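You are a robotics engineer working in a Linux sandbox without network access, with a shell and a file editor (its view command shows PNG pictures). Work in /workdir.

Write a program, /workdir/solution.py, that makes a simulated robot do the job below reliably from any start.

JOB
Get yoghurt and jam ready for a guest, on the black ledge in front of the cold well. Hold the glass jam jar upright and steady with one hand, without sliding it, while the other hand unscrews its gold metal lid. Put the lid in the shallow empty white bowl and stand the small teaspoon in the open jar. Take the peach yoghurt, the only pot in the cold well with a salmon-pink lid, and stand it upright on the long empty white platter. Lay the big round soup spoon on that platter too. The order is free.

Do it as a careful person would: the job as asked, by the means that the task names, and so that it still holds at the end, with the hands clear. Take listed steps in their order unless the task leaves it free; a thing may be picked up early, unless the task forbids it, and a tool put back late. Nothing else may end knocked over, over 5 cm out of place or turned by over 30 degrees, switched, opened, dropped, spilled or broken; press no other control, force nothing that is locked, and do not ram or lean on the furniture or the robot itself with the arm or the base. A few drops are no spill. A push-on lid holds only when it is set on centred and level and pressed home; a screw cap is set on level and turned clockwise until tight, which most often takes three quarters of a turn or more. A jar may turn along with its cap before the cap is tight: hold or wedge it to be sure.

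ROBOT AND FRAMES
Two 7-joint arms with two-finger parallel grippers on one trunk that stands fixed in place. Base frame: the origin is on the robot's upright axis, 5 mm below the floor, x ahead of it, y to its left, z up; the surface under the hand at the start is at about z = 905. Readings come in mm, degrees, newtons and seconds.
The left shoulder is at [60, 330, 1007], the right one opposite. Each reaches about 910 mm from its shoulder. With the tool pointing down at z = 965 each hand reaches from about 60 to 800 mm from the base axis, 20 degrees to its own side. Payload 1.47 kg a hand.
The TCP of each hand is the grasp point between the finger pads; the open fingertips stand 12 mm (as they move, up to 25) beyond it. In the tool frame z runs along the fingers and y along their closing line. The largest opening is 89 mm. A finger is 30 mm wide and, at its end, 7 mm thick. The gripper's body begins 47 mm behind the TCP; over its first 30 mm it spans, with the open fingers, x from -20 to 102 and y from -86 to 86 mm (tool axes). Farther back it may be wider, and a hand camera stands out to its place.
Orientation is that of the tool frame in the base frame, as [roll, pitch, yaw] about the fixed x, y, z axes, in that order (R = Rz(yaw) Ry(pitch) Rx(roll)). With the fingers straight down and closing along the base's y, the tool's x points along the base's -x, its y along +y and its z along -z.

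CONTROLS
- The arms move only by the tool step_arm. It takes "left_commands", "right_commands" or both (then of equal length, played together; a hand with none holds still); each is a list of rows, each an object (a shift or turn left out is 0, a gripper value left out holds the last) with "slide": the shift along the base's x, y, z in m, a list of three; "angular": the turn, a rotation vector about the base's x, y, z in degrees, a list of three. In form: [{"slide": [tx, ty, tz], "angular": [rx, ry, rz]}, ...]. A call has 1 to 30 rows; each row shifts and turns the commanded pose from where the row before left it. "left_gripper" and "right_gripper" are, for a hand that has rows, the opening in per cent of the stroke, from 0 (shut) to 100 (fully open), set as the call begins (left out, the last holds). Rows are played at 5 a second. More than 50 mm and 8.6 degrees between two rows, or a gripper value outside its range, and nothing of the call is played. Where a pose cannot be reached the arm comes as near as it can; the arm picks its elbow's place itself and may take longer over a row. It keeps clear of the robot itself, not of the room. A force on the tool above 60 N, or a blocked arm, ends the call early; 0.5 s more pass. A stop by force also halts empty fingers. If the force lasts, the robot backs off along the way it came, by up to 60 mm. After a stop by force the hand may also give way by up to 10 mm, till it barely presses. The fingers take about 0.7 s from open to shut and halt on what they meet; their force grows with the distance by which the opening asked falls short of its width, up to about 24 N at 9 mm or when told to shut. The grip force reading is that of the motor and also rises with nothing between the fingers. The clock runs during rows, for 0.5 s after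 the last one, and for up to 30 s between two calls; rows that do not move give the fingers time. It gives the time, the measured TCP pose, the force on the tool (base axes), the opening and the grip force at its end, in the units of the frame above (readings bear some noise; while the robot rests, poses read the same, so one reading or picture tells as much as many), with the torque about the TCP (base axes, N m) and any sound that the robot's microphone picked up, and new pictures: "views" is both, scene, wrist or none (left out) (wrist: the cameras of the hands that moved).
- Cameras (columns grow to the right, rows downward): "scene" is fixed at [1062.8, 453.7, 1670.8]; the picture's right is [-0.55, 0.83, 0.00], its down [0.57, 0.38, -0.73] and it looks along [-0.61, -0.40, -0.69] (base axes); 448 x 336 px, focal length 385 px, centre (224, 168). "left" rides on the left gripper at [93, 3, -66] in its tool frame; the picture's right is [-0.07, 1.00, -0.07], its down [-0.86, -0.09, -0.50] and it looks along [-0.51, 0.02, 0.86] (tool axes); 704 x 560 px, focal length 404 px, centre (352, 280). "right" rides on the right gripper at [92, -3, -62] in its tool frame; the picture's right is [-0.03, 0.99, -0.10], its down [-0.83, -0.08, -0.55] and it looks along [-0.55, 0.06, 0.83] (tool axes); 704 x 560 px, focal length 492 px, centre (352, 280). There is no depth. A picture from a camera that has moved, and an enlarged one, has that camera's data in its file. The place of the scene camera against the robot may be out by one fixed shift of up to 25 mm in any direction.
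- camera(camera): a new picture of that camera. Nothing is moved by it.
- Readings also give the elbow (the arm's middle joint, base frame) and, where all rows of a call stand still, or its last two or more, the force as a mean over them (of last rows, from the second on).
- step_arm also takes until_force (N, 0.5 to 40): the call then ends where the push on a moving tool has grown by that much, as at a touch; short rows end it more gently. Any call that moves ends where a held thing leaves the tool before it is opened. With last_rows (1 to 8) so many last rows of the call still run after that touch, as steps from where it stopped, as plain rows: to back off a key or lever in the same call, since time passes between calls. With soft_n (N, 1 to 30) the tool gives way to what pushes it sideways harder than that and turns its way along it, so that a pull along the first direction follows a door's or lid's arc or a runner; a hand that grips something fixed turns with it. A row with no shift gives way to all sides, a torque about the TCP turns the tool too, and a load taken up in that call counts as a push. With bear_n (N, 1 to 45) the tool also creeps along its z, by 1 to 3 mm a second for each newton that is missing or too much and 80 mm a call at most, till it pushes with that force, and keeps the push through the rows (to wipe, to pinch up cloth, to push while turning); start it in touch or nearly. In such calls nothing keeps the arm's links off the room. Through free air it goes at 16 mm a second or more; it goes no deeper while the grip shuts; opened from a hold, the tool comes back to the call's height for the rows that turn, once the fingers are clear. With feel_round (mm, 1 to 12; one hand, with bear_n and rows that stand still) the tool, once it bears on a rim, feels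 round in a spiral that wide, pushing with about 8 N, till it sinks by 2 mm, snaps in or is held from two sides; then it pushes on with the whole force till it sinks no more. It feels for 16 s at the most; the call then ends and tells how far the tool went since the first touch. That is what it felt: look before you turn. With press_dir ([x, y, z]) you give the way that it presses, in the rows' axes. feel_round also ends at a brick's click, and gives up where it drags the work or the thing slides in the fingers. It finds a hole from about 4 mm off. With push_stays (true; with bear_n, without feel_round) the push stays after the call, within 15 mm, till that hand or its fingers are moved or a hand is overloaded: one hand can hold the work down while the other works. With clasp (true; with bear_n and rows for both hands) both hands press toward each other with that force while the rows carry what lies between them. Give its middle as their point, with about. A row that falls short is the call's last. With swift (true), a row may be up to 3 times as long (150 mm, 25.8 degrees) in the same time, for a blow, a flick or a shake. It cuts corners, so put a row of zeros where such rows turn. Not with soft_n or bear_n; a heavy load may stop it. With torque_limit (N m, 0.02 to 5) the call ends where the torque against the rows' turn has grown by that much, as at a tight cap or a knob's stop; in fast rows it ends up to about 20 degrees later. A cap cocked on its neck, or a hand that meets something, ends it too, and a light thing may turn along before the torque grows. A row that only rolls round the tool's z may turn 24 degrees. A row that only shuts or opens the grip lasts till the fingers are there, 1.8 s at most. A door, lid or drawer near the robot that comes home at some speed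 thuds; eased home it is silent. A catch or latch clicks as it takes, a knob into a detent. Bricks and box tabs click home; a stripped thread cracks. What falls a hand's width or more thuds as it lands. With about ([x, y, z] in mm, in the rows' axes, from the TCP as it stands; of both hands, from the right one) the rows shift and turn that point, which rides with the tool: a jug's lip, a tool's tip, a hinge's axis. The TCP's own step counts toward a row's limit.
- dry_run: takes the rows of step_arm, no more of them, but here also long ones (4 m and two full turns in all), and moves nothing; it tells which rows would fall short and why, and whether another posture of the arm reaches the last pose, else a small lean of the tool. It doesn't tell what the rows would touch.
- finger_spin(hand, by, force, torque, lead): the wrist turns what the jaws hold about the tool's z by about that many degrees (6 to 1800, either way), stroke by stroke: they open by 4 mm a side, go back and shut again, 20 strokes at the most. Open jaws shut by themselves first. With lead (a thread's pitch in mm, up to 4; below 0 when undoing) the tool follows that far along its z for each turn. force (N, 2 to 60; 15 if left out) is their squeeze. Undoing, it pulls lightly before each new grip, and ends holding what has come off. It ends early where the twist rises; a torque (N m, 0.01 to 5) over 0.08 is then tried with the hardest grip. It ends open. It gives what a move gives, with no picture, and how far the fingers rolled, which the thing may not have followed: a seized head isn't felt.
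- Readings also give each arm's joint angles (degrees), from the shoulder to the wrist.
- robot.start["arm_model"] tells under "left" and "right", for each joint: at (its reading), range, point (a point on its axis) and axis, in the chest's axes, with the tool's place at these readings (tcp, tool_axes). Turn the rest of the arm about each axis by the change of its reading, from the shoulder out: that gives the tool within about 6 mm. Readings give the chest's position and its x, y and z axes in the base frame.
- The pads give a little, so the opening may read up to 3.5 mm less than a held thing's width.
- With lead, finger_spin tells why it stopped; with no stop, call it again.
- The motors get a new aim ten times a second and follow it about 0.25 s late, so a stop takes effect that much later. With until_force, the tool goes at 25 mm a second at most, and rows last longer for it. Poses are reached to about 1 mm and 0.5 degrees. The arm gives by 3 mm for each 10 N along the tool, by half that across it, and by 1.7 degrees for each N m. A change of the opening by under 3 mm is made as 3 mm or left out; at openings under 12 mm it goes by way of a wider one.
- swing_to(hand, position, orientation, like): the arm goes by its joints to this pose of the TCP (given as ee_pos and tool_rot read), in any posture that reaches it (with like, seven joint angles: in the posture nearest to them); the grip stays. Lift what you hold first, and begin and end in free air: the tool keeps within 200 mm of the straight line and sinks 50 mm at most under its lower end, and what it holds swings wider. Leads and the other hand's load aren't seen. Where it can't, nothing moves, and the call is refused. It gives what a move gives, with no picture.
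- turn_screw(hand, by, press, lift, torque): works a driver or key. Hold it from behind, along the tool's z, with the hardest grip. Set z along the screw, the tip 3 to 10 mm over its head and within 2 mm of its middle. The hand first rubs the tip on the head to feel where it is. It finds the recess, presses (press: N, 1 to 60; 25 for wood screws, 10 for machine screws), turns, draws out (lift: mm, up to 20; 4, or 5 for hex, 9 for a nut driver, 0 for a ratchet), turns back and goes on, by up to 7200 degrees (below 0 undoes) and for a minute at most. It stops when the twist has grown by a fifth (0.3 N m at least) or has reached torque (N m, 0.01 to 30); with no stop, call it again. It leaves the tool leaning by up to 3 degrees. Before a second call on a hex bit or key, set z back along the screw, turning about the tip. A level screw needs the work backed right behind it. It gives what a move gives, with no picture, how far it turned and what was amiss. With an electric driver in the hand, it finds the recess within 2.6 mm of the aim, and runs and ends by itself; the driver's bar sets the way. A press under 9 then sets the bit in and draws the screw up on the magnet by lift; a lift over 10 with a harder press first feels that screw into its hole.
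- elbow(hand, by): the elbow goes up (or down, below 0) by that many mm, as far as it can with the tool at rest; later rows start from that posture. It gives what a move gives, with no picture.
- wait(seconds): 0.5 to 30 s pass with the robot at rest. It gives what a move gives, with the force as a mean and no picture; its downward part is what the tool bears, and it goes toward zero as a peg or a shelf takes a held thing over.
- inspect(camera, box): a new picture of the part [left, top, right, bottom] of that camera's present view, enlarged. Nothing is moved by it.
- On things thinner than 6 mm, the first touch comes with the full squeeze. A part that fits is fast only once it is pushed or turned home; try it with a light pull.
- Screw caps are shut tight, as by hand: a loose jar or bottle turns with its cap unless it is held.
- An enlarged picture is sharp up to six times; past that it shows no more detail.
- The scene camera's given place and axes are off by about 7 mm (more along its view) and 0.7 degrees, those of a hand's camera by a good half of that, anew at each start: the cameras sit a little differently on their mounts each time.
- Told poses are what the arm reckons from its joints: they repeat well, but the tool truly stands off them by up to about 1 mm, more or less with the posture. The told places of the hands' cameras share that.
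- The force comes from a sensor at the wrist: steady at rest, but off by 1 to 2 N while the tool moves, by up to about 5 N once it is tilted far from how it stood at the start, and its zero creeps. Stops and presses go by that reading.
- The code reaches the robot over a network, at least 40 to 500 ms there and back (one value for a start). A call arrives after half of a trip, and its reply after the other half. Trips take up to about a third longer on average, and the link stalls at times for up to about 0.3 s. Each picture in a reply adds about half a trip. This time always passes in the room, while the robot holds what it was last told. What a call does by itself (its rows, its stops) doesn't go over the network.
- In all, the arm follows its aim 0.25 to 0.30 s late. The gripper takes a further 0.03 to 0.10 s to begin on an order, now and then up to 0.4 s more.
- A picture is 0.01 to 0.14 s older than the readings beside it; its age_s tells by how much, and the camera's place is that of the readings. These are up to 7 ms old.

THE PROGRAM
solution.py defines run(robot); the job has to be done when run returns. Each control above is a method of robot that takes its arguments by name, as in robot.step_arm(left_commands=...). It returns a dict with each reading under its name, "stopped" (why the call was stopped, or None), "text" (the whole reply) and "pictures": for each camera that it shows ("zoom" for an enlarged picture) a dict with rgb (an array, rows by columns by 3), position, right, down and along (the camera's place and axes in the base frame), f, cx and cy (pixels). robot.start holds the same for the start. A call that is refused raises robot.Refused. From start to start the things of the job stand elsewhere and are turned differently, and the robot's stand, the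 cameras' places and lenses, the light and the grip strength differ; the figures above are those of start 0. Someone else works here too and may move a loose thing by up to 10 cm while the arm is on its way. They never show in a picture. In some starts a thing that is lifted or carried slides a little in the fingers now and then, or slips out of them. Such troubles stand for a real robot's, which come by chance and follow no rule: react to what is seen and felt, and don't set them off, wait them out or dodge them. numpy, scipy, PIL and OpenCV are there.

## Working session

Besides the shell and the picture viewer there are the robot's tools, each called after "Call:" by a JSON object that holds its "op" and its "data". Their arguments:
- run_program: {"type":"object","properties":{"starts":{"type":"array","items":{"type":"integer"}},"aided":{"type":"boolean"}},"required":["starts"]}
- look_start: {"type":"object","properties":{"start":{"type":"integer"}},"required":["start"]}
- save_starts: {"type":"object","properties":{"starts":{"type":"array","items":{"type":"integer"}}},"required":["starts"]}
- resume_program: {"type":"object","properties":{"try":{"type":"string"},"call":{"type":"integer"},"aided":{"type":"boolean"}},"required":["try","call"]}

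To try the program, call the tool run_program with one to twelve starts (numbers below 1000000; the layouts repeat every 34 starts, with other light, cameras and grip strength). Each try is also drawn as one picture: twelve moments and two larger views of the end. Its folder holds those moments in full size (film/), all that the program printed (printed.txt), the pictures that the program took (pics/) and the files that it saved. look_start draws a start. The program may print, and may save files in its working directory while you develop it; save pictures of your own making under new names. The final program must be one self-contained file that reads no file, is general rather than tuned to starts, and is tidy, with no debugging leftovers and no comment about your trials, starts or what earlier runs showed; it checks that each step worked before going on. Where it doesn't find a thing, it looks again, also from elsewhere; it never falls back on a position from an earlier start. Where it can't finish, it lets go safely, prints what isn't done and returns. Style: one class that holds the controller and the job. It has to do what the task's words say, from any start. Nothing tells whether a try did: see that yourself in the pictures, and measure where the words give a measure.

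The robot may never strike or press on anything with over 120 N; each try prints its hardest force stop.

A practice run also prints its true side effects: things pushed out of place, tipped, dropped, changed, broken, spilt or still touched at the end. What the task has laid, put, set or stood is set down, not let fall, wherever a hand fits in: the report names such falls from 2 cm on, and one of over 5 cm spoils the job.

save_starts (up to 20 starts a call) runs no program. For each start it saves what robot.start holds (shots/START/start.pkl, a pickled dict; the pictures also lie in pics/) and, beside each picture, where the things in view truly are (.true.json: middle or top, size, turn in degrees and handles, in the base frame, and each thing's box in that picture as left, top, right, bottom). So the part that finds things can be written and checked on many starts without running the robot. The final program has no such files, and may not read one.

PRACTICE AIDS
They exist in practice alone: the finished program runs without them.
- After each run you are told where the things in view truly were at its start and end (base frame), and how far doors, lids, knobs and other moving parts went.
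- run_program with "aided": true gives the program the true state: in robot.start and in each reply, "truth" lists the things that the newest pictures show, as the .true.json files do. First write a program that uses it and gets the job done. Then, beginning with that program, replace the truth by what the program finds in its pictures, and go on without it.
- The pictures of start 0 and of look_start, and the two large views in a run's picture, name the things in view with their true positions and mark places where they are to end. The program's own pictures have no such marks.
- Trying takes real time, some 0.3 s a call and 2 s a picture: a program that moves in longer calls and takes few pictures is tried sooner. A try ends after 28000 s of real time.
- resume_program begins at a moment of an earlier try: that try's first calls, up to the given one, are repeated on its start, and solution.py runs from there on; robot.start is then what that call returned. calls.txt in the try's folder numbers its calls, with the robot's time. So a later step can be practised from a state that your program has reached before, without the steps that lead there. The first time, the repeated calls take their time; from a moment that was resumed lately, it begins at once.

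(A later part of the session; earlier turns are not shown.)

```bash
cd /workdir && wc -l src/*.py && cat dev/build.sh && cat dev/trace.py && grep -n "log(" src/*.py | cut -c1-200
```

```text
  190 src/a_geometry.py
  157 src/b_vision.py
  221 src/bb_shapes.py
  236 src/c_motion.py
  691 src/d_job.py
 1495 total
cd /workdir; cat src/a_geometry.py src/b_vision.py src/bb_shapes.py src/c_motion.py src/d_job.py dev/trace.py > solution.py; python3 -c "import solution"


# ---- development wrapper
import builtins, json, time as _time, traceback
def log(*a):
    with open('log.txt','a') as f: builtins.print(*a,file=f)
NAMES={'apricot jam jar':'jar','lid':'lid','teaspoon':'tea','peach yoghurt pot':'pot','spare platter':'platter','soup spoon':'soup','spare bowl':'bowl'}
class Trace:
    def __init__(s,r):
        s.b=None;s.r=r;s.start=r.start;s.Refused=r.Refused;s.n=0;s.T={};s.note(r.start)
    def note(s,t):
        for x in t.get('truth') or []:
            if x['name'] in NAMES and 'centre' in x:
                k=NAMES[x['name']];o=s.T.get(k)
                if o is None or np.abs(np.subtract(o['centre'],x['centre'])).max()>1.5 or abs(o['tilt']-x['tilt'])>1 or abs(o['yaw']-x['yaw'])>2:
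                    s.slide(k,x,t)
                    log('      TRUE',k,[int(v) for v in x['centre']],x['yaw'],x['tilt'],x['foot_top_z'],x.get('handles',''));s.T[k]=x
    def slide(s,k,x,t):
        h=s.b and s.b.held
        if h and h.name.startswith(k) and h.hand+'_ee_pos' in t:
            R=Rotation.from_euler('xyz',t[h.hand+'_tool_rot'],degrees=True).as_matrix();p=np.array(t[h.hand+'_ee_pos'])
            ax=R@h.axes
            log('      INHAND',k,(R.T@(np.array(x['centre'])-p)-h.foot-h.axes[:,2]*BULK[h.name][3]/2).round(1),'tilt',x['tilt'],round(np.degrees(np.arccos(min(ax[2,2],1)))),'w',t[h.hand+'_width'])
    def __getattr__(s,name):
        def call(**k):
            try: t=getattr(s.r,name)(**k)
            except s.r.Refused as e:
                log('REFUSED',name,str(e)[:300]);raise
            s.n+=1
            h=k.get('hand') or ('left' if 'left_commands' in k else 'right')
            extra=[l[:200] for l in t['text'].split('\n') if not l.startswith(('left_','right_','time_s','chest','left joints','right joints','taken'))]
            opt={a:b for a,b in k.items() if not a.endswith('commands') and a not in('hand','position','orientation','like')}
            who='/'.join(f.name for f in traceback.extract_stack()[-4:-1])
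            if h+'_ee_pos' in t:
                log(s.n,who,h[0],len(k.get(h+'_commands',[])),opt or '','t',t['time_s'],t[h+'_ee_pos'],[round(v) for v in t[h+'_tool_rot']],'F',t[h+'_force'],'w',t[h+'_width'],t[h+'_grasp_force'],'q',[round(v) for v in t[h+'_joint angles']],('off %d'%np.abs(np.subtract(k['like'],t[h+'_joint angles'])).max()) if 'like' in k else '',t['stopped'] or '',extra or '')
            else: log(s.n,who,name,opt or '',extra or '')
            s.note(t)
            return t
        return call
def run(robot):
    t=Trace(robot);c=_time.process_time()
    t.b=Breakfast(t);t.b.run()
    log('cpu',_time.process_time()-c)
src/b_vision.py:10:            "warmth": cv2.GaussianBlur(1.5 * np.log((rgb[..., 0] + 16) / (rgb[..., 1:].min(-1) + 16)), (0, 0), 0.8)}
src/b_vision.py:96:    fine, ground = (cv2.GaussianBlur(np.log(view["rgb"].mean(-1) + 12), (0, 0), sigma) for sigma in (1.0, 2.5))
src/b_vision.py:99:    peaks = (blob == cv2.dilate(blob, np.ones((7, 7)))) & (fine > around + 0.08) & (around < np.log(110))
src/c_motion.py:219:            log("TROUBLE", "park failed", hand)
src/d_job.py:62:        log("CAL", self.table, shared, self.mount_error)
src/d_job.py:81:        log("COUNTER", heading, front, rear, well_end)
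src/d_job.py:111:        log("FIND", name, len(views), [(p.foot.round().tolist(), round(p.yaw), round(p.score, 2)) for p in places])
src/d_job.py:125:            log("POTS", pot.foot.round(), round(pot.score, 2), [round(lid_hue(view, pot)) for view in clear])
src/d_job.py:148:        log("NOTE", name, place.foot.round(1), round(place.yaw, 1), round(place.scale, 3), round(place.score, 2))
src/d_job.py:159:        log("CONFIRM", name, (new.foot - old.foot).round(1), round(new.yaw - old.yaw, 1), round(fit_along([view], new).mean() / (seen + 1e-6), 2), "seen", round(seen, 2))
src/d_job.py:218:        log("GRASP", name, hand, position.round(1), round(heading_of(rot[:, 0])), round(np.degrees(np.arcsin(rot[2, 0]))), (rot.T @ (old.foot + BULK[name][3] * UP - position)).round()
src/d_job.py:245:        log("FELT", name, round(self.pose(hand)[0][2] - position[2], 1))
src/d_job.py:312:            log("SLIPPED", name, place.foot.round())
src/d_job.py:381:                log("CARRY", name, hand, round(merit), len(options), goal[0].round(), round(heading_of(goal[1][:, 0])), "top", round(max(p[2] for p, r in way) - self.table))
src/d_job.py:499:        log("JARPLAN", len(options), [(round(o[0]), o[1], o[2]) for o in sorted(options, key=lambda o: -o[0])[:3]] or [(0, "-", 0)])
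src/d_job.py:648:                log("TROUBLE", trouble)
```

```bash
cd /workdir && cat src/d_job.py
```

```text
    def view(self, hand, picture):
        """A hand's picture, its camera corrected and the robot's own parts masked out."""
        view = make_view(picture, hand)
        view["pose"] = corrected(view["told"], self.mount_error[hand])
        position, rot = self.pose(hand)
        balls = self.tool_balls(hand)
        balls = balls[balls[:, 2] > -70]
        view = hide_balls(view, position + balls[:, :3] @ rot.T, balls[:, 3] + 5)
        other = OTHER[hand]
        centres, radii = arm_balls(self.arms[other], self.joints(other), self.tool_balls(other))
        return hide_balls(view, centres[0], radii + 5)

    def past_jar(self, views, name):
        """The views without the parts in which the jar may hide this thing."""
        if name in ("jar", "lid") or "jar" not in self.room:
            return views
        return [hide_balls(view, self.places["jar"].foot + np.outer([25, 55, 85], UP), [38] * 3) for view in views]

    def snapshot(self, hand):
        self.state = self.robot.wait(seconds=0.5)
        return self.view(hand, self.robot.camera(camera=hand)["pictures"][hand])

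    def look(self, hand, point, distance, heading, lean):
        """A list with the view of a point from about that direction; empty if the arm can't get there."""
        for aside, (more_lean, farther) in product((0, -50 * SIDE[hand]), ((0, 0), (12, 0), (24, -30), (30, 100))):
            pose = self.view_pose(hand, point, distance + farther, heading + aside, lean + more_lean)
            wrist = backed(pose, 250)[0]
            if (wrist[0] > 130 and self.stretch(hand, wrist) > 100 and self.hand_gap([pose], STROKE) > 30
                    and self.travel(hand, self.posture(hand, [pose])[0])):
                return [self.snapshot(hand)]
        return []

    def look_around(self, point, directions=((-40, 50), (0, 10), (40, 50))):
        """Views of a point by a free hand, each from so far aside and with such a lean."""
        hand = OTHER[self.held.hand] if self.held else self.hands_for(point, point)[0]
        if not self.held:
            self.park(OTHER[hand])
        heading = self.bearing(hand, point)
        return [view for aside, lean in directions for view in self.look(hand, point, 350, heading + aside, lean)]

    def sweep(self, spread=0.0):
        """Views of the whole ledge and of the well, their directions varied by about the spread."""
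        stops = {"left": [(450, 90, -10, 22), (740, 170, -30, 45), (450, 310, -25, 30), (450, 520, 30, 22)],
                 "right": [(450, -110, 10, 22), (740, -200, 30, 45), (740, -340, -15, 35), (450, -330, 25, 30),
                           (450, -540, -30, 22)]}
        hands, views = [hand for hand in SIDE if not self.holds(hand)], []
        self.park(hands[-1])
        for hand in hands:
            for x, y, *direction in stops[hand]:
                point = np.array([x, y, self.table - 80 * (x > 700)])
                views += self.look(hand, point, 400, *(direction + spread * self.random.normal(size=2)))
            self.park(hand)
        return views

    # ------------------------------------------------------------------------ where things are

    def survey(self):
        views = [self.snapshot(hand) for hand in SIDE] + self.sweep()
        self.mount_error, self.table, shared = calibrate(views, self.table)
        for view in views:
            view["pose"] = corrected(view["told"], self.mount_error[view["hand"]])
        log("CAL", self.table, shared, self.mount_error)
        self.find_counter(views)
        for name in ("lid", "platter", "bowl", "pot", "soup spoon", "teaspoon"):
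            self.find(name, views)

    def find_counter(self, views):
        """Find where the stone, which is dark in all views, ends: at the ledge's front and rear and beside the well."""
        grid = plane((200, -600), (1000, 600), self.table, 2)
        light = np.fmax.reduce([sample(view, "light", grid) for view in views])
        slopes = np.nan_to_num(np.dstack(np.gradient(np.clip(light / np.nanpercentile(light, 15), 1.2, 1.6))))
        heading, rear = best_line(slopes, grid, np.arange(-15, 15, 0.25), 480, 720)
        front = -best_line(slopes, grid, [heading + 180], 260 - rear, 320 - rear)[1]
        behind = grid @ toward(heading) > rear
        well_end = best_line(slopes[behind], grid[behind], [heading + 90], -560, -200)[1]
        ahead, left = toward(heading)[:2], toward(heading + 90)[:2]
        self.room = {
            "ledge": Block(ahead * (front + rear) / 2, heading, ((rear - front) / 2, 2000), 0, self.table),
            "counter": Block(ahead * (rear + 400) + left * (well_end - 800), heading, (400, 800), 0, self.table + 20),
            "well": Block(ahead * (rear + 400), heading, (400, 2000), 0, self.table - 45)}
        log("COUNTER", heading, front, rear, well_end)

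    def candidates(self, name, views, near):
        """The places at which the views may show a thing."""
        places, clear = [], self.past_jar(views, name)
        aslant = name in SPOONS and name in self.fallen
        for level in LEVELS[name] + (16, 28) * aslant:
            ground, count = ("well", 12) if level < 0 else ("ledge", 3)
            corners = ((550, -600), (1100, 600)) if level < 0 else ((200, -720), (720, 720))
            if near is not None:
                corners = near[:2] - 180, near[:2] + 180
            places += search(clear, SHAPES[name], self.table + level, *corners, self.room[ground], count)
        if name == "pot":
            places = self.sort_out_pots(places, clear)
        if aslant:
            places = [propped(clear, place) for place in places]
        if name in SPOONS and SPOONS[name] in self.room:
            places = [place for place in places if overlap(place, self.places[SPOONS[name]]) < 0.3]
        if name == "teaspoon" and "jar" in self.room and not self.jar_is_shut():
            leans = [Place(shape, self.places["jar"].foot, yaw, 1.0, 0.0) for shape in STANDING for yaw in range(0, 360, 4)]
            places.append(refine(views, max(leans, key=lambda place: fit_score(views, place))))
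        return places

    def find(self, name, views, near=None):
        """Search the views for a thing, everywhere or near a point, and note it. Tells whether it was found."""
        def appeal(place):
            expected = near is not None and np.linalg.norm(place.foot - near) < (90 if name in self.fallen else 10)
            return place.score + 0.1 * (expected or stands(place))

        places = self.candidates(name, views, near) if views else []
        log("FIND", name, len(views), [(p.foot.round().tolist(), round(p.yaw), round(p.score, 2)) for p in places])
        places = [place for place in places if appeal(place) > LEAST_SCORE[name]]
        if places:
            self.note(name, max(places, key=appeal))
        return bool(places)

    def sort_out_pots(self, places, views):
        """Give a list with the one pot whose lid is salmon pink, if there is one; the others become obstacles."""
        pots, hues = [], []
        for place in sorted(places, key=lambda place: place.score):
            clear = [view for view in views if fit_score([view], place) > LEAST_SCORE["pot"]]
            if not clear:
                continue
            pot = refine(clear, place)
            log("POTS", pot.foot.round(), round(pot.score, 2), [round(lid_hue(view, pot)) for view in clear])
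            if pot.foot[2] < self.table - 50:
                self.forget_pots_at(pot.foot, 15)
                self.room[f"pot at {pot.foot}"] = Block(pot.foot[:2], 0, 35.5, 35.5, pot.foot[2] + 66, 0.15)
            if pot.score > 0.6:
                pots.append(pot)
                hues.append(np.median([lid_hue(view, pot) for view in clear]))
        hue = min(hues, key=lambda hue: abs(hue - SALMON), default=180)
        if not abs(hue - SALMON) < 15 or sum(abs(other - hue) < 8 for other in hues) > 1:
            return []
        pink = pots[hues.index(hue)]
        self.forget_pots_at(pink.foot, 66)
        return [pink]

    def forget_pots_at(self, point, within):
        self.room = {name: block for name, block in self.room.items()
                     if not (name.startswith("pot at") and np.linalg.norm(block.xy - point[:2]) < within)}

    def note(self, name, place):
        long, wide, corner, height = (84, 84, 42, 138) if stands(place) else BULK[name]
        self.places[name] = place
        self.room[name] = Block(place.foot[:2], place.yaw, (long / 2, wide / 2), corner, place.foot[2] + height)
        self.lost.discard(name)
        log("NOTE", name, place.foot.round(1), round(place.yaw, 1), round(place.scale, 3), round(place.score, 2))
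        if name == "lid" and self.jar_is_shut():
            self.note("jar", place._replace(shape=SHAPES["jar"], foot=at(place.foot, self.table)))

    def jar_is_shut(self):
        return "lid" in self.room and self.places["lid"].foot[2] > self.table + 70

    def confirm(self, name, view):
        """Check, as far as a view shows it, that a thing is in its place, and make that place more exact."""
        old, (view,) = self.places[name], self.past_jar([view], name)
        new, seen = refine([view], old), share_seen(view, old)
        log("CONFIRM", name, (new.foot - old.foot).round(1), round(new.yaw - old.yaw, 1), round(fit_along([view], new).mean() / (seen + 1e-6), 2), "seen", round(seen, 2))
        if np.linalg.norm(new.foot - old.foot) > 7:
            new = old
        if fit_along([view], new).mean() > seen * (0.38 if old.shape.brighter else 0.8 * LEAST_SCORE[name]):
            if seen > 0.6:
                self.note(name, new)
        elif seen > 0.3 and name not in self.hard_to_see:
            self.lost.add(name)
            raise RuntimeError(f"the {name} isn't where it was")

    def locate(self, name):
        """If a thing is lost, look for it around its last place, and then everywhere."""
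        if name not in self.lost:
            return
        old = self.places.get(name)
        if old and self.find(name, self.look_around(laid_out(old)[0].mean(0)), old.foot):
            if np.linalg.norm(self.places[name].foot - old.foot) < 3:
                self.hard_to_see.add(name)
        elif not self.find(name, self.sweep(spread=12)):
            raise RuntimeError(f"the {name} is not to be seen")

    def is_served(self, name):
        home = HOME[name]
        if name not in self.room or name in self.fallen or {name, home} & self.lost:
            return False
        if home == "jar":
            return stands(self.places[name])
        return plan_distance(self.room[home], laid_out(self.places[name])[0]).max() < -5

    # ------------------------------------------------------------------------ taking things

    def hands_for(self, source, goal):
        """The hands, first the one that is better placed to take a thing from here to there."""
        return sorted(SIDE, key=lambda hand: max(1.3 * self.stretch(hand, source), self.stretch(hand, goal)))

    def best_grasp(self, hand, grasps):
        """Of grasps (pose, worth), the one that suits the arm best, with the posture in which it hovers over it."""
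        best, choice = -np.inf, None
        grasps = [(pose, worth + self.whim()) for pose, worth in grasps]
        for pose, worth in sorted(grasps, key=lambda grasp: -grasp[1])[:60]:
            hover = backed(pose, 100)
            if worth + 30 > best and self.hand_gap([hover], STROKE) > 3:
                joints, merit = self.posture(hand, [hover, pose, (at(pose[0], self.table + 110), pose[1])])
                if merit + worth > best:
                    best, choice = merit + worth, (pose, joints)
        return choice

    def approach(self, name, grasps, opening):
        """Hover over the best of a hand's grasps and look again. Gives the hand and that grasp, if any."""
        old = self.places[name]
        hands = self.hands_for(old.foot, self.places[HOME[name]].foot)
        for hand in sorted(hands, key=lambda hand: self.dead_ends.count((name, hand)) // 2):
            self.park(OTHER[hand])
            choice = self.best_grasp(hand, grasps(hand))
            if choice and self.travel(hand, choice[1]):
                break
        else:
            return None, None
        position, rot = choice[0]
        log("GRASP", name, hand, position.round(1), round(heading_of(rot[:, 0])), round(np.degrees(np.arcsin(rot[2, 0]))), (rot.T @ (old.foot + BULK[name][3] * UP - position)).round())
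        self.grip(hand, STROKE)
        self.confirm(name, self.snapshot(hand))
        self.grip(hand, opening)
        new = self.places[name]
        twist = turn((new.yaw - old.yaw) * UP * bool(new.shape.period))
        return hand, (new.foot + twist @ (position - old.foot), twist @ rot)

    def reach_in(self, hand, name, pose):
        """Advance gently along the fingers to the pose."""
        position, rot = pose
        self.ways_out.append((hand, self.command[hand]))
        back = (position - self.command[hand][0]) @ rot[:, 2]
        self.move(hand, [backed(pose, 0.8 * back), pose], step=5, settle=1, until_force=4)
        if np.linalg.norm(self.pose(hand)[0] - position) > 4:
            self.lost.add(name)
            raise RuntimeError(f"the {hand} hand met something on its way to the {name}")

    def feel_down(self, hand, name, pose, lowest, highest):
        """Sink until something bears the hand or its load; that is due between two heights over the pose."""
        position, rot = pose
        self.ways_out.append((hand, self.command[hand]))
        self.move(hand, [(at(position, self.command[hand][0][2]), rot)])
        for height, step in ((22, 5), (5, 2.5), (lowest, 1)):
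            stop = position + height * UP
            if self.command[hand][0][2] > stop[2] and not self.move(hand, [(stop, rot)], step=step, until_force=3):
                break
        log("FELT", name, round(self.pose(hand)[0][2] - position[2], 1))
        if self.pose(hand)[0][2] > position[2] + highest:
            self.lost.add(name)
            raise RuntimeError(f"the {hand} hand met something on its way to the {name}")

    def close_on(self, hand, name, widest=STROKE):
        """Shut the fingers, and check by their opening that they hold this thing and nothing else."""
        if self.grip(hand, 0) > widest or not self.grips(hand, name):
            self.lost.add(name)
            raise RuntimeError(f"the {hand} hand got no clean hold of the {name}")

    def take_up(self, hand, name):
        """From now on the thing rides with the hand."""
        place, (position, rot) = self.places[name], self.pose(hand)
        foot, axes, balls = rot.T @ (place.foot - position), rot.T @ axes_of(place), load_balls(name)
        foot[1] = 0  # the fingers centre what they take
        balls[:, :3] = foot + balls[:, :3] @ axes.T
        self.held = Held(name, hand, foot, axes, balls)
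        self.ways_out.pop()
        del self.room[name]

    def dishes_under(self, point):
        return [dish for dish in ("platter", "bowl") if dish in self.room and plan_distance(self.room[dish], point) < -10]
< truncated lines 268-401 >
...ng)
        self.held = None
        self.fallen.discard(name)
        self.hard_to_see.discard(name)
        self.note(name, place)
        self.ways_out[-1] = hand, backed(self.command[hand], 80)
        self.back_out()
        if stands(place):
            self.lost.add(name)
        else:
            self.confirm(name, self.snapshot(hand))

    def put_aside(self):
        """Set the held thing down on a free part of the ledge, where either hand can take it anew."""
        name = self.held.name
        spots = plane((300, -500), (620, 500), self.table, 30).reshape(-1, 3)
        spots = spots[plan_distance(self.room["ledge"], spots) < -20 - BULK[name][0] / 2]
        space = np.min([plan_distance(block, spots) for block in self.room.values() if block.top > self.table + 5], 0)
        far = np.max([self.stretch(hand, spots) for hand in SIDE], 0)
        worth = 0.5 * np.minimum(space, 30 + BULK[name][0]) - np.maximum(far - 540, 0) ** 2 / 400
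        if self.jar_is_shut():
            worth += np.minimum(plan_distance(self.room["jar"], spots), 240)
        worth[space < BULK[name][0] / 2 + 15] = -np.inf
        goals = [(self.pose_for(spots[k], turn(yaw * UP)), worth[k])
                 for k in np.argsort(-worth)[:8] for yaw in range(0, 360, 45) if np.isfinite(worth[k])]
        opening = min(self.opening(self.held.hand) + 20, STROKE)
        self.park(OTHER[self.held.hand])
        pose = self.carry(goals, opening, "ledge")
        if pose is None:
            raise RuntimeError(f"there is no place to put the {name} down")
        self.set_down(pose, opening, "ledge")

    def let_go(self):
        """Lower what is still held, wherever that is, until it rests, and leave it there."""
        if self.check_hold():
            hand, name = self.held.hand, self.held.name
            self.shift(hand, (self.table - 130 - self.pose(hand)[0][2]) * UP, step=5, until_force=3)
            self.places[name] = self.held_place()
            self.held = None
            self.lost.add(name)
            self.grip(hand, self.opening(hand) + 20)
            self.move(hand, [backed(self.command[hand], 100)], step=10)

    def deliver(self, poses, wider, watcher=None):
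        """Bring the held thing home at one of these tool poses, or else put it aside."""
        hand, home = self.held.hand, HOME[self.held.name]
        opening = min(self.opening(hand) + wider, STROKE)
        if watcher is None:
            self.park(OTHER[hand])
        pose = self.carry([(pose, 0) for pose in poses], opening, home)
        if pose is None:
            self.dead_ends += [(self.held.name, hand)] * (2 if self.stretch(hand, self.places[home].foot) > 600 else 1)
            self.put_aside()
        else:
            self.set_down(pose, opening, home, watcher or hand)

    # ------------------------------------------------------------------------ the job

    def platter_spot(self, along, across):
        """A spot on the platter's floor, so far from its middle toward the right shoulder."""
        platter = self.places["platter"]
        spot, shoulder = platter.foot.copy(), self.arms["right"]["point"][1] - platter.foot
        for distance, axis in ((along, toward(platter.yaw)), (across, toward(platter.yaw + 90))):
            spot += distance * axis * np.sign(axis @ shoulder)
        return at(spot, self.table + 4)

    def serve_soup_spoon(self):
        if not self.held:
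            spots = [(along, heading, -abs(along - 8) / 2) for along in (20, 8, -10, -30, -55) for heading in (0, 180)]
            self.take_spoon("soup spoon", spots)
        yaw = self.places["platter"].yaw
        self.deliver([self.pose_for(self.platter_spot(-35, 15), turn((yaw + flip + skew) * UP))
                      for flip in (0, 180) for skew in (-15, 0, 15)], 20)

    def plan_jar(self):
        """Which hand holds the jar, the heading of both hands, and the postures from which they close in."""
        jar, options = self.places["jar"].foot, []
        for holder, heading in product(SIDE, range(-180, 180, 6)):
            turner = OTHER[holder]
            hold, on_lid = self.jar_grasps(heading)
            outside = backed(hold, 75)
            way_in = [(outside[0] + 70 * UP, hold[1]), outside, hold]
            strokes = [(on_lid[0] + 45 * UP, on_lid[1]), *((on_lid[0], aim(heading + k)) for k in (0, -40, 40))]
            gap = self.hand_gap(subdivide(way_in[0], way_in[1:], 15, 90), STROKE, ("jar", "lid", "ledge"))
            if gap < 4 or abs(wrap(heading - self.bearing(holder, jar))) > 130:
                continue
            joints, merit = self.posture(holder, way_in)
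            top_joints, top_merit = (None, 0) if joints is None else self.posture(turner, strokes)
            if top_joints is None:
                continue
            (mine, my_radii), (theirs, their_radii) = (
                arm_balls(self.arms[hand], [posture, *self.track(hand, posture, way)[0]], np.zeros((0, 4)))
                for hand, posture, way in ((holder, joints, way_in), (turner, top_joints, strokes[:2])))
            apart = min((cdist(a, b) - my_radii[:, None] - their_radii).min() for a, b in product(mine, theirs))
            if apart > 22:
                worth = merit + top_merit + min(gap, 25) + 0.2 * min(apart, 120) + self.whim()
                worth += 25 * (self.stretch(turner, self.places["bowl"].foot) < 640)
                options.append((worth, holder, heading, joints, top_joints))
        log("JARPLAN", len(options), [(round(o[0]), o[1], o[2]) for o in sorted(options, key=lambda o: -o[0])[:3]] or [(0, "-", 0)])
        return max(options, key=lambda option: option[0])[1:] if options else None

    def jar_grasps(self, heading):
        """The poses of the hand that holds the jar from the side and of the one that turns its lid."""
        return ((self.places["jar"].foot + 52 * UP - 6 * toward(heading), aim(heading, 80)),
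                (self.places["lid"].foot + fingertip(61) * UP, aim(heading)))

    def open_jar(self):
        for hand in SIDE:
            self.park(hand)
        plan = self.plan_jar()
        if plan is None:
            if "teaspoon" in self.room and plan_distance(self.room["jar"], self.places["teaspoon"].foot) < 220:
                self.take_teaspoon()
            raise RuntimeError("there is no room yet to hold the jar")
        holder, heading, joints, top_joints = plan
        turner = OTHER[holder]
        if not (self.travel(holder, joints) and self.shift(holder, -70 * UP, step=5, until_force=4)
                and self.travel(turner, top_joints)):
            self.lost.add("lid")
            raise RuntimeError("the hands didn't get to the jar")
        self.confirm("lid", self.snapshot(turner))
        self.reach_in(holder, "lid", self.jar_grasps(heading)[0])
        self.confirm("lid", self.snapshot(turner))
        self.close_on(holder, "jar")
        self.reach_in(turner, "lid", self.jar_grasps(heading)[1])
        self.unscrew(holder, turner)
        position, rot = self.command[turner]
        self.places["lid"] = self.places["lid"]._replace(foot=position - fingertip(61) * UP)
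        self.take_up(turner, "lid")
        self.shift(turner, 25 * UP, step=4)
        self.back_out()

    def unscrew(self, holder, turner):
        """Turn the lid anticlockwise, stroke by stroke and yielding sideways, until it follows a light pull."""
        position, rot = self.command[turner]
        for _ in range(12):
            self.grip(turner, 73)
            self.move(turner, [(position, turn(-40 * UP) @ rot)], settle=2)
            unloaded = self.force(turner)
            self.close_on(turner, "lid")
            for angle, pace, rise in ((-32, 2, 0.1), (40, 8, 0.65)):
                position = position + at(np.clip(0.4 * (self.force(turner) - unloaded), -1, 1), rise)
                if not self.move(turner, [(position, turn(angle * UP) @ rot)], angle=pace, settle=2):
                    raise RuntimeError("the lid doesn't turn")
            if not self.grips(holder, "jar"):
                raise RuntimeError("the jar isn't held any more")
            for pull in (3.5, 5.5, 9):
                self.move(turner, [(position + pull * UP, turn(40 * UP) @ rot)], step=1.2, settle=3)
                if self.force(turner)[2] < unloaded[2] - 1.5:
                    break
            else:
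                return
            self.move(turner, [(position, turn(40 * UP) @ rot)], step=2)
        raise RuntimeError("the lid doesn't come off")

    def serve_lid(self):
        if self.jar_is_shut():
            self.open_jar()
        elif not (self.held or self.take_flat("lid", [(0, heading, 0) for heading in range(0, 360, 30)], 60)):
            raise RuntimeError("no hand has a way to the lid")
        if not self.check_hold():
            return
        floor = at(self.places["bowl"].foot, self.table + 10)
        self.deliver([self.pose_for(floor, turn(yaw * UP)) for yaw in range(0, 360, 30)], 6)

    def pot_grasps(self, hand):
        """Grasps of the pot, best under its rim, that clear its neighbours; a leaning hand reaches farther."""
        foot, grasps = self.places["pot"].foot, []
        needed_lean = (self.stretch(hand, np.array([foot, self.platter_spot(92, 0)])) - 640) / 4.3
        for swing, lean, aside, depth in product(range(-100, 101, 4), (0, 10, 17, 24, 30), (0, 3, 6, 9), (29, 10)):
            rot = aim(self.bearing(hand, foot) + swing, lean)
            position = foot + 66 * UP + rot @ [-aside - lean / 6, 0, depth]
            way = [backed((position, rot), distance) for distance in range(0, 60, 8)]
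            gap = self.room_gap(np.array([p - position + foot + 56 * UP for p, _ in way]), 30, ("pot", "well"))
            for opening in (STROKE, 66):
                gap = gap > 0 and min(gap, self.hand_gap(way, opening, ("pot", "well")))
            if gap > 0:
                worth = 8 * min(gap, 4) + 3 * depth - 0.5 * lean - 0.25 * aside ** 2 + 30 * np.sum(lean > needed_lean)
                grasps.append((way[0], worth))
        return grasps

    def serve_yoghurt(self):
        if not self.held:
            hand, pose = self.approach("pot", self.pot_grasps, STROKE)
            if hand is None:
                self.lost.add("pot")
                raise RuntimeError("no hand has a way to the pot")
            self.reach_in(hand, "pot", pose)
            self.confirm("pot", self.snapshot(hand))
            self.close_on(hand, "pot")
            self.take_up(hand, "pot")
            self.move(hand, [backed(pose, 56)], step=6)
        self.deliver([self.pose_for(self.platter_spot(92, 0), turn(yaw * UP)) for yaw in range(0, 360, 15)], 30)

    def take_teaspoon(self):
        self.locate("teaspoon")
        spots = [(along, heading, worth + heading / 6) for along, worth in ((-48, 90), (-56, 60), (-15, 0), (5, 0))
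                 for heading in (0, 180)]
        self.take_spoon("teaspoon", spots)

    def stand_anew(self):
        """Take the teaspoon that has fallen into the jar by its handle, lift it, and stand it there by hand."""
        place = self.places["teaspoon"]
        handle = place.foot + 28 * toward(place.yaw) + 136 * UP
        grasps = [((handle, aim(place.yaw + flip)), 0) for flip in (0, 180)]
        hand, pose = self.approach("teaspoon", lambda hand: grasps, 40)
        if hand is None:
            raise RuntimeError("no hand has a way to the teaspoon")
        self.reach_in(hand, "teaspoon", pose)
        self.close_on(hand, "teaspoon")
        self.take_up(hand, "teaspoon")
        self.shift(hand, 30 * UP, step=4)
        self.set_down(pose, 40, "jar")

    def serve_teaspoon(self):
        if not self.held and stands(self.places["teaspoon"]):
            return self.stand_anew()
        if not self.held:
            self.take_teaspoon()
        watcher, poses = OTHER[self.held.hand], []
        jar = self.places["jar"].foot
        for view in self.look(watcher, jar + 100 * UP, 330, self.bearing(watcher, jar), 75):
            self.confirm("jar", view)
        balls = hand_balls(10)
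        for heading in range(0, 360, 10):
            axes = turn(heading * UP) @ turn([0, -77, 0]) @ turn(180 * UP)
            tip = self.places["jar"].foot + 3 * UP - 13 * toward(heading)
            position, rot = self.pose_for(tip - axes @ [70, 0, 13], axes)
            rise = max(rise_over(self.room["jar"], position + balls[:, :3] @ rot.T, balls[:, 3] + 4).max(), 0)
            if rise < 13:
                poses.append((position + rise * UP, rot))
        self.deliver(poses, 40, watcher)

    def serve(self, name, step):
        """Carry out a step until its thing is home, recovering from whatever goes wrong."""
        self.setbacks = 0
        for _ in range(10):
            try:
                if self.held and self.held.name != name:
                    self.put_aside()
                self.locate(HOME[name])
                self.locate(name)
                if self.is_served(name):
                    return
                step()
            except (RuntimeError, self.robot.Refused) as trouble:
                print(trouble)
                log("TROUBLE", trouble)
                self.setbacks += 1
                self.check_hold()
                self.back_out()
                if self.setbacks > 4:
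                    break
        self.let_go()

    def look_over(self):
        """Find the served things anew where they belong."""
        for home in ("jar", "bowl", "platter"):
            served = [name for name in HOME if HOME[name] == home and self.is_served(name)]
            if served:
                views = self.look_around(laid_out(self.places[home])[0].mean(0))
                self.find(home, views, self.places[home].foot)
                self.lost |= {name for name in served if not self.find(name, views, self.places[name].foot)}

    def withdraw(self):
        """Leave both hands empty and out of the way."""
        self.back_out()
        self.let_go()
        for hand in 2 * sorted(SIDE, key=lambda hand: -self.pose(hand)[0][2]):
            self.park(hand)

    def run(self):
        steps = {"soup spoon": self.serve_soup_spoon, "lid": self.serve_lid,
                 "pot": self.serve_yoghurt, "teaspoon": self.serve_teaspoon}
        try:
            try:
                self.survey()
                for _ in range(2):
                    for name, step in steps.items():
                        if name != "teaspoon" or not self.jar_is_shut():
                            self.serve(name, step)
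                    self.look_over()
                    if all(self.is_served(name) for name in steps):
                        break
            finally:
                self.withdraw()
        except (RuntimeError, self.robot.Refused) as trouble:
            print(trouble)
        for name in steps:
            if not self.is_served(name):
                print(f"not done: the {name} hasn't been brought to the {HOME[name]}")
```

```bash
cd /workdir && sed -n 266,403p src/d_job.py
```

```text
    def dishes_under(self, point):
        return [dish for dish in ("platter", "bowl") if dish in self.room and plan_distance(self.room[dish], point) < -10]

    def take_flat(self, name, spots, width, space=5):
        """Take a low thing, the fingertips on what it lies on, and draw it so far clear of the dishes.

        Spots are (mm along the thing, heading to it, worth). A thin handle is held best by fingers that lean
        toward its end. Tells whether a hand had a way to any of the spots.
        """
        place, opening, grasps = self.places[name], width + 14, []
        for (along, heading, worth), lean, aside in product(spots, (0, -12, 12, -28, 28), (0, -4, 4)):
            rot, spot = aim(place.yaw + heading, lean), place.foot + along * place.scale * axes_of(place)[:, 0]
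            pose = spot - rot @ [-lean / 3, aside, fingertip(opening)] + (15 - abs(lean) / 3) * abs(rot[2, 0]) * UP, rot
            gap = self.hand_gap([pose], opening, (name, "ledge", *self.dishes_under(spot)))
            on_rim = sum(max(plan_distance(self.room[dish], spot) + 35, 0) for dish in self.dishes_under(spot))
            if width == HANDLE:
                worth += 400 * min(-rot[:, 2] @ toward(place.yaw), 0.2)
            if gap > -2 and plan_distance(self.room["ledge"], spot) < -5:
                grasps.append((pose, worth + 8 * min(gap, 5) - 1.5 * abs(lean) - 4 * abs(aside) - 4 * on_rim))
        hand, pose = self.approach(name, lambda hand: grasps, opening)
        if hand is None:
            return False
        self.feel_down(hand, name, pose, -12 if place.foot[2] < self.table + 13 else self.whim() / 6 - 2, 10)
        self.shift(hand, max(fingertip(width) - fingertip(opening), 0.3) * UP)
        self.confirm(name, self.snapshot(hand))
        self.close_on(hand, name, width + 6)
        self.take_up(hand, name)
        if place.foot[2] < self.table + 6 and not self.dishes_under(place.foot):
            dishes = [self.room[dish] for dish in ("platter", "bowl", "jar") if dish in self.room]
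            self.shift(hand, way_clear(laid_out(self.held_place())[0], dishes, space) + 2 * UP, step=4)
        return True

    def take_spoon(self, name, spots):
        """Take a spoon by its handle. If that lies too close to something, draw the spoon out by its scoop."""
        if self.take_flat(name, spots, HANDLE):
            return
        long, wide = BULK[name][:2]
        if self.take_flat(name, [(long / 2 - 23, heading, 0) for heading in (0, 180)], wide, space=32):
            self.set_down(self.command[self.held.hand], wide + 14, "ledge")
        raise RuntimeError(f"no hand had a way to the handle of the {name}")

    def check_hold(self):
        """If the held thing is gone from the fingers, count it as fallen and lost. Tells whether it is held."""
        if self.held and not self.grips(self.held.hand, self.held.name):
            name, place = self.held.name, self.held_place()
            print(f"the {name} slipped out of the {self.held.hand} hand")
            log("SLIPPED", name, place.foot.round())
            self.places[name] = place._replace(foot=at(place.foot, self.table))
            self.held = None
            self.lost.add(name)
            self.fallen.add(name)
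        return self.held is not None

    def back_out(self):
        """Withdraw the hands that have reached in; one that carries nothing lets go first."""
        while self.ways_out:
            hand, pose = self.ways_out.pop()
            if not self.holds(hand) and self.state[hand + "_grasp_force"] > 5:
                self.grip(hand, self.opening(hand) + 18)
            self.move(hand, [pose], step=10)

    # ------------------------------------------------------------------------ carrying and setting down

    def held_place(self):
        name, (position, rot) = self.held.name, self.pose(self.held.hand)
        return self.places[name]._replace(shape=SHAPES[name], foot=position + rot @ self.held.foot,
                                          yaw=heading_of(rot @ self.held.axes[:, 0]))

    def pose_for(self, foot, axes):
        """The tool pose that gives the held thing this foot and these axes."""
        rot = axes @ self.held.axes.T
        return foot - rot @ self.held.foot, rot

    def carry_way(self, goal, yaw):
        """A short, low way along the ledge to just over the goal; the hand turns by yaw while it points down most."""
        (p0, r0), (p1, r1) = self.command[self.held.hand], goal
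        shares, balls = np.linspace(0, 1, 20), self.tool_balls(self.held.hand)
        tilt, radii = turn_between(r0, turn(-yaw * UP) @ r1), balls[:, 3] + 22
        split = (abs(yaw) + 0.1) / (abs(yaw) + np.linalg.norm(tilt) + 0.2)
        spans = ([0, split], [split, 1]) if r0[2, 2] < r1[2, 2] else ([1 - split, 1], [0, 1 - split])
        turned, tipped = (np.interp(shares, span, [0, 1]) for span in spans)
        rots = turn(np.outer(turned, yaw * UP)) @ turn(np.outer(tipped, tilt)) @ r0
        bend = np.outer(4 * shares * (1 - shares), toward(heading_of(p1 - p0) + 90))
        ways = []
        for bulge in (0, -60, 60, -120, 120):
            points = (p0 + np.outer(shares, p1 - p0) + bulge * bend) * [1, 1, 0]
            length = 50 + np.linalg.norm(np.diff(points, axis=0), axis=1).sum()
            centres = points[:, None] + balls[:, :3] @ rots.transpose(0, 2, 1)
            z = np.max([self.table + radii - centres[..., 2],
                        *(rise_over(block, centres, radii) for block in self.room.values())], axis=(0, 2))
            z[[0, -1]] = np.maximum(z[[0, -1]], [p0[2], p1[2]])
            z = ndimage.maximum_filter1d(np.minimum(np.maximum.accumulate(z), np.maximum.accumulate(z[::-1])[::-1]), 3)
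            brink = np.interp(plan_distance(self.room["ledge"], points + rots @ self.held.foot), [-110, -20], [0, 250])
            ways.append((length * np.mean(z - self.table + brink), points + np.outer(z, UP)))
        return list(zip(min(ways, key=lambda way: way[0])[1], rots))

    def carry(self, goals, opening, onto):
        """Carry the held thing over the best of the goals (pose, worth) and give that; None if none is in reach."""
        hand, name = self.held.hand, self.held.name
        trips = []
        for goal, worth in goals:
            yaw = wrap(heading_of(goal[1][:, 1]) - heading_of(self.command[hand][1][:, 1]))
            if self.hand_gap([goal, backed(goal, 80)], opening, ("ledge", onto)) > 8:
                trips += [(worth - abs(angle) / 12 + self.whim(), goal, angle)
                          for angle in (yaw, yaw - np.copysign(360, yaw)) if abs(angle) < 290]
        options = []
        for worth, goal, yaw in sorted(trips, key=lambda trip: -trip[0])[:80]:
            if sum(option[0] > worth + 20 for option in options) < 3:
                way = self.carry_way(goal, yaw)
                stops = [self.command[hand], *way[:-1:3], way[-1], goal, backed(goal, 80)]
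                joints, comfort = (rows[0] for rows in self.track(hand, self.joints(hand), stops))
                if comfort > 0:
                    options.append((worth + min(comfort, 25) - self.oddness(hand, joints, goal), goal, way))
        for merit, goal, way in sorted(options, key=lambda option: -option[0])[:8]:
            if self.in_reach(hand, [*way, goal, backed(goal, 80)]):
                log("CARRY", name, hand, round(merit), len(options), goal[0].round(), round(heading_of(goal[1][:, 0])), "top", round(max(p[2] for p, r in way) - self.table))
                for leg, step in ((way[:1], 7), (way[1:], 28)):
                    if not (self.move(hand, leg, step=step, angle=7, settle=1) and self.check_hold()):
                        raise RuntimeError(f"the {name} didn't get to the {onto}")
                return goal
        return None

    def set_down(self, pose, opening, onto, watcher=None):
        """Lower the held thing until it rests, let go, back away and look at it. The watcher keeps the goal in view."""
        hand, name = self.held.hand, self.held.name
        if watcher:
            self.confirm(onto, self.snapshot(watcher))
        self.feel_down(hand, onto, pose, *((1, 25) if onto == "jar" else (-12, 45 if name in SPOONS else 25)))
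        if watcher:
            self.confirm(onto, self.snapshot(watcher))
        if not self.check_hold():
            raise RuntimeError(f"the {name} wasn't set down")
        place = self.held_place()
        if onto == "jar":
            place = Place(STANDING[0], self.places["jar"].foot, place.yaw + 180, 1.0, 0.0)
        self.grip(hand, opening)
        self.held = None
        self.fallen.discard(name)
```

```bash
cd /workdir && cat src/c_motion.py
```

```text
class Breakfast:
    """The controller of both arms and the job that it does."""

    def __init__(self, robot):
        self.robot = robot
        self.state = robot.start
        self.arms = {hand: read_arm_model(robot.start, hand) for hand in SIDE}
        self.command = {hand: self.pose(hand) for hand in SIDE}
        self.mount = {hand: self.camera_mount(hand) for hand in SIDE}
        self.mount_error = {hand: np.zeros(6) for hand in SIDE}
        self.random = np.random.default_rng(0)
        self.table = 905.0
        self.room = {"counter": Block(np.array([900.0, 0.0]), 0.0, (680.0, 2000.0), 0.0, self.table + 125)}
        self.places = {}
        self.held = None
        self.setbacks = 0         # how often the present step has gone wrong
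        self.dead_ends = []       # a thing and a hand, for each time that it couldn't bring the thing home
        self.ways_out = []        # hands that have reached in, each with the pose to which it backs out
        self.lost = set(BULK)     # things that have to be looked for
        self.fallen = set()       # things that fell and have yet to be set down by hand
        self.hard_to_see = set()  # things that a close look missed although they were in their place

    # ------------------------------------------------------------------------ readings

    def pose(self, hand):
        rot = Rotation.from_euler("xyz", self.state[hand + "_tool_rot"], degrees=True)
        return np.array(self.state[hand + "_ee_pos"]), rot.as_matrix()

    def joints(self, hand):
        return np.radians(self.state[hand + "_joint angles"])

    def opening(self, hand):
        return self.state[hand + "_width"]

    def force(self, hand):
        return np.array(self.state[hand + "_force"])

    def bearing(self, hand, point):
        """The heading from a hand's shoulder to a point."""
        return heading_of(point[:2] - self.arms[hand]["point"][1, :2])

    def stretch(self, hand, points):
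        """The level distance from a hand's shoulder to points."""
        return np.linalg.norm(points[..., :2] - self.arms[hand]["point"][1, :2], axis=-1)

    def holds(self, hand):
        return self.held is not None and self.held.hand == hand

    def grips(self, hand, name):
        return WIDTHS[name][0] < self.opening(hand) < WIDTHS[name][1]

    # ------------------------------------------------------------------------ planning

    def whim(self):
        """A random bonus for a choice; it grows with the setbacks, so that new attempts go other ways."""
        return 12 * max(self.setbacks - 1, 0) * self.random.normal()

    def tool_balls(self, hand):
        balls = hand_balls(self.opening(hand))
        return np.vstack([balls, self.held.balls]) if self.holds(hand) else balls

    def room_gap(self, centres, radii, ignore=()):
        gaps = [(block_distance(block, centres) - radii).min(-1)
                for name, block in self.room.items() if name not in ignore]
        return np.min(gaps, axis=0)

    def hand_gap(self, poses, opening, ignore=()):
        """The least gap between the room and a hand at these poses."""
        balls = hand_balls(opening)
        return self.room_gap(np.array([p + balls[:, :3] @ r.T for p, r in poses]), balls[:, 3], ignore).min()

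    def arm_gap(self, hand, joints, reaching=False):
        """Per posture, the least gap to the other arm, the trunk and the room, which a reaching hand may touch."""
        balls, other = self.tool_balls(hand), OTHER[hand]
        centres, radii = arm_balls(self.arms[hand], joints, balls)
        theirs, their_radii = arm_balls(self.arms[other], self.joints(other), self.tool_balls(other))
        between = cdist(centres.reshape(-1, 3), theirs[0]) - their_radii
        to_other = (between.min(1).reshape(centres.shape[:2]) - radii).min(1)
        to_shoulder = (np.linalg.norm(centres - theirs[0, 0], axis=-1) - radii).min(1) - 128
        to_trunk = (np.linalg.norm(centres[..., :2] - [-124, 0], axis=-1) - radii).min(1) - 30
        to_chest = centres[:, -len(balls):, 0].min(1) - 60
        count = len(radii) - reaching * len(balls)
        to_room = self.room_gap(centres[:, :count], radii[:count])
        return np.min([to_room, to_other - 10, to_shoulder, to_trunk, to_chest], axis=0)

    def track(self, hand, joints, poses):
        """Follow the poses from each posture. Gives the last postures and how comfortable each way is."""
        arm = self.arms[hand]
        joints = np.atleast_2d(joints)
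        comfort = np.full(len(joints), 30.0)
        for pose in [poses[0], *subdivide(poses[0], poses[1:], 50, 15)]:
            moved, there = inverse(arm, joints, pose, 8)
            there &= np.abs(moved - joints).max(1) < 0.7
            gap = self.arm_gap(hand, moved, reaching=True)
            elbow = forward(arm, moved)[2][:, 3, 2] - arm["point"][1, 2]
            comfort = np.where(there, np.min([comfort, joint_margin(arm, moved) - 4, gap - 5, elbow / 3 - 10], 0), -1)
            joints = moved
            if comfort.max() < 0:
                break
        return joints, comfort

    def plain_posture(self, hand, pose):
        """Roughly the posture for a pose with the elbow up and nothing twisted."""
        swivel = self.bearing(hand, pose[0] - 250 * pose[1][:, 2]) * self.arms[hand]["axis"][0, 2]
        return np.radians([swivel, 10, 0, 100, 0, 70, 0])

    def oddness(self, hand, joints, pose):
        off = np.degrees(joints - self.plain_posture(hand, pose))
        return np.linalg.norm(off * [0.1, 0, 0.1, 0, 0.08, 0.05, 0.02], axis=-1)

    def posture(self, hand, poses):
        """The best posture at the first pose from which straight moves lead through the rest, and its merit."""
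        arm = self.arms[hand]
        scatter = self.random.normal(size=(48, 7)) * np.radians([25, 20, 25, 20, 60, 25, 90])
        seeds = np.clip(self.plain_posture(hand, poses[0]) + scatter, *arm["range"].T)
        joints, there = inverse(arm, seeds, poses[0], 25)
        if not there.any():
            return None, -np.inf
        joints = joints[there]
        comfort = self.track(hand, joints, poses)[1]
        merit = np.where(comfort > 0, comfort - self.oddness(hand, joints, poses[0]), -np.inf)
        return (joints[merit.argmax()] if comfort.max() > 0 else None), merit.max()

    def joint_route(self, hand, goal, clearance):
        """Postures between which the arm swings freely from where it is to the goal, or None."""
        arm, ends = self.arms[hand], np.array([self.joints(hand), goal])
        end_gaps = self.arm_gap(hand, ends)

        def free(first, last):
            leg = np.linspace(first, last, 3 + int(np.abs(last - first).max() / 0.05))
            needed = (end_gaps - 3 + 40 * cdist(leg[:, :6], ends[:, :6])).min(1)
            return (self.arm_gap(hand, leg) > np.minimum(needed, clearance)).all()

        def nudged(joints):
            tcp, tool = (rows[0] for rows in forward(arm, joints)[:2])
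            shift, twist = self.random.normal(size=(2, 3)) * [[45], [12]]
            return inverse(arm, joints, (tcp + shift + 45 * (UP - tool[:, 2]), turn(twist) @ tool), 10)[0][0]

        if free(*ends):
            return [goal]
        trees = [[ends[0]]], [[ends[1]]]
        for side in (0, 1) * 80:
            branch = trees[side][int(len(trees[side]) * self.random.random() ** 2)]
            joints = nudged(branch[-1])
            if joint_margin(arm, joints) > 4 and free(branch[-1], joints):
                trees[side].append([*branch, joints])
                for other in trees[1 - side][:1] + trees[1 - side][1:][-2:]:
                    if free(joints, other[-1]):
                        return [*branch, joints, *other[::-1]][::1 - 2 * side][1:]
        return None

    def in_reach(self, hand, poses):
        """Whether the controller itself finds that straight moves lead through the poses."""
        rows = self.rows(hand, subdivide(self.command[hand], poses, 200, 40))[:30]
        return "fall short" not in self.robot.dry_run(**{hand + "_commands": rows})["text"]

    # ------------------------------------------------------------------------ moving

    def rows(self, hand, poses):
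        return [{"slide": ((p1 - p0) / 1000).tolist(), "angular": turn_between(r0, r1).tolist()}
                for (p0, r0), (p1, r1) in zip([self.command[hand], *poses], poses)]

    def move(self, hand, poses, step=30.0, angle=8.0, settle=0, **options):
        """Straight moves through the poses, step mm a row. Tells whether the hand got to the last one."""
        path = subdivide(self.command[hand], poses, step, angle) + [poses[-1]] * settle
        for first in range(0, len(path), 30):
            part = path[first:first + 30]
            self.state = self.robot.step_arm(**{hand + "_commands": self.rows(hand, part)}, **options)
            if self.state["stopped"] or "out of reach" in self.state["text"]:
                self.command[hand] = self.pose(hand)
                return False
            self.command[hand] = part[-1]
        return True

    def shift(self, hand, vector, **options):
        position, rot = self.command[hand]
        return self.move(hand, [(position + vector, rot)], **options)

    def grip(self, hand, opening):
        """Drive the fingers toward an opening and give the one at which they stand."""
        percent = float(np.clip(100 * opening / STROKE, 0, 100))
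        self.state = self.robot.step_arm(**{hand + "_commands": [{}], hand + "_gripper": percent})
        return self.opening(hand)

    def swing(self, hand, joints, splits=2):
        """Go by the joints to a posture, in halves where the controller refuses the whole."""
        tcp, tool = forward(self.arms[hand], joints)[:2]
        angles = Rotation.from_matrix(tool[0]).as_euler("xyz", degrees=True)
        try:
            self.state = self.robot.swing_to(hand=hand, position=tcp[0].tolist(), orientation=angles.tolist(),
                                             like=np.degrees(joints).tolist())
        except self.robot.Refused:
            middle = (self.joints(hand) + joints) / 2
            return splits > 0 and self.swing(hand, middle, splits - 1) and self.swing(hand, joints, splits - 1)
        arrived = not self.state["stopped"] and np.linalg.norm(self.pose(hand)[0] - tcp[0]) < 5
        self.command[hand] = (tcp[0], tool[0]) if arrived else self.pose(hand)
        return arrived

    def travel(self, hand, goal):
        """Bring an empty hand through free air to a posture. Tells whether it got there."""
        route = None if goal is None else self.joint_route(hand, goal, 25) or self.joint_route(hand, goal, 12)
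        if route is None:
            return False
        for joints in route:
            start = self.joints(hand)
            count = 1 + int(np.abs(joints - start)[:6].max() / 1.2)
            if not all(self.swing(hand, stop) for stop in np.linspace(start, joints, count + 1)[1:]):
                return False
        return True

    def park(self, hand):
        """Bring an empty hand out of the way, if it has a free route, and open its fingers there."""
        pose = np.array([270.0, 560.0 * SIDE[hand], self.table + 280]), aim(45 * SIDE[hand], 10)
        for _ in range(3):
            if np.linalg.norm(self.pose(hand)[0] - pose[0]) < 30 or self.travel(hand, self.posture(hand, [pose])[0]):
                if self.opening(hand) < STROKE - 3:
                    self.grip(hand, STROKE)
                return
            log("TROUBLE", "park failed", hand)

    # ------------------------------------------------------------------------ cameras

    def camera_mount(self, hand):
        """The pose of a hand's camera in its tool frame."""
        picture = self.robot.start["pictures"][hand]
        position, rot = self.pose(hand)
        axes = np.array([picture["right"], picture["down"], picture["along"]]).T
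        return rot.T @ (picture["position"] - position), rot.T @ axes

    def view_pose(self, hand, point, distance, heading, lean):
        """The tool pose that shows a point a little above the picture's middle, clear of the fingers."""
        rot = aim(heading, lean)
        offset, axes = self.mount[hand]
        return point - rot @ (offset + axes @ [0.0, -0.1 * distance, distance]), rot
```

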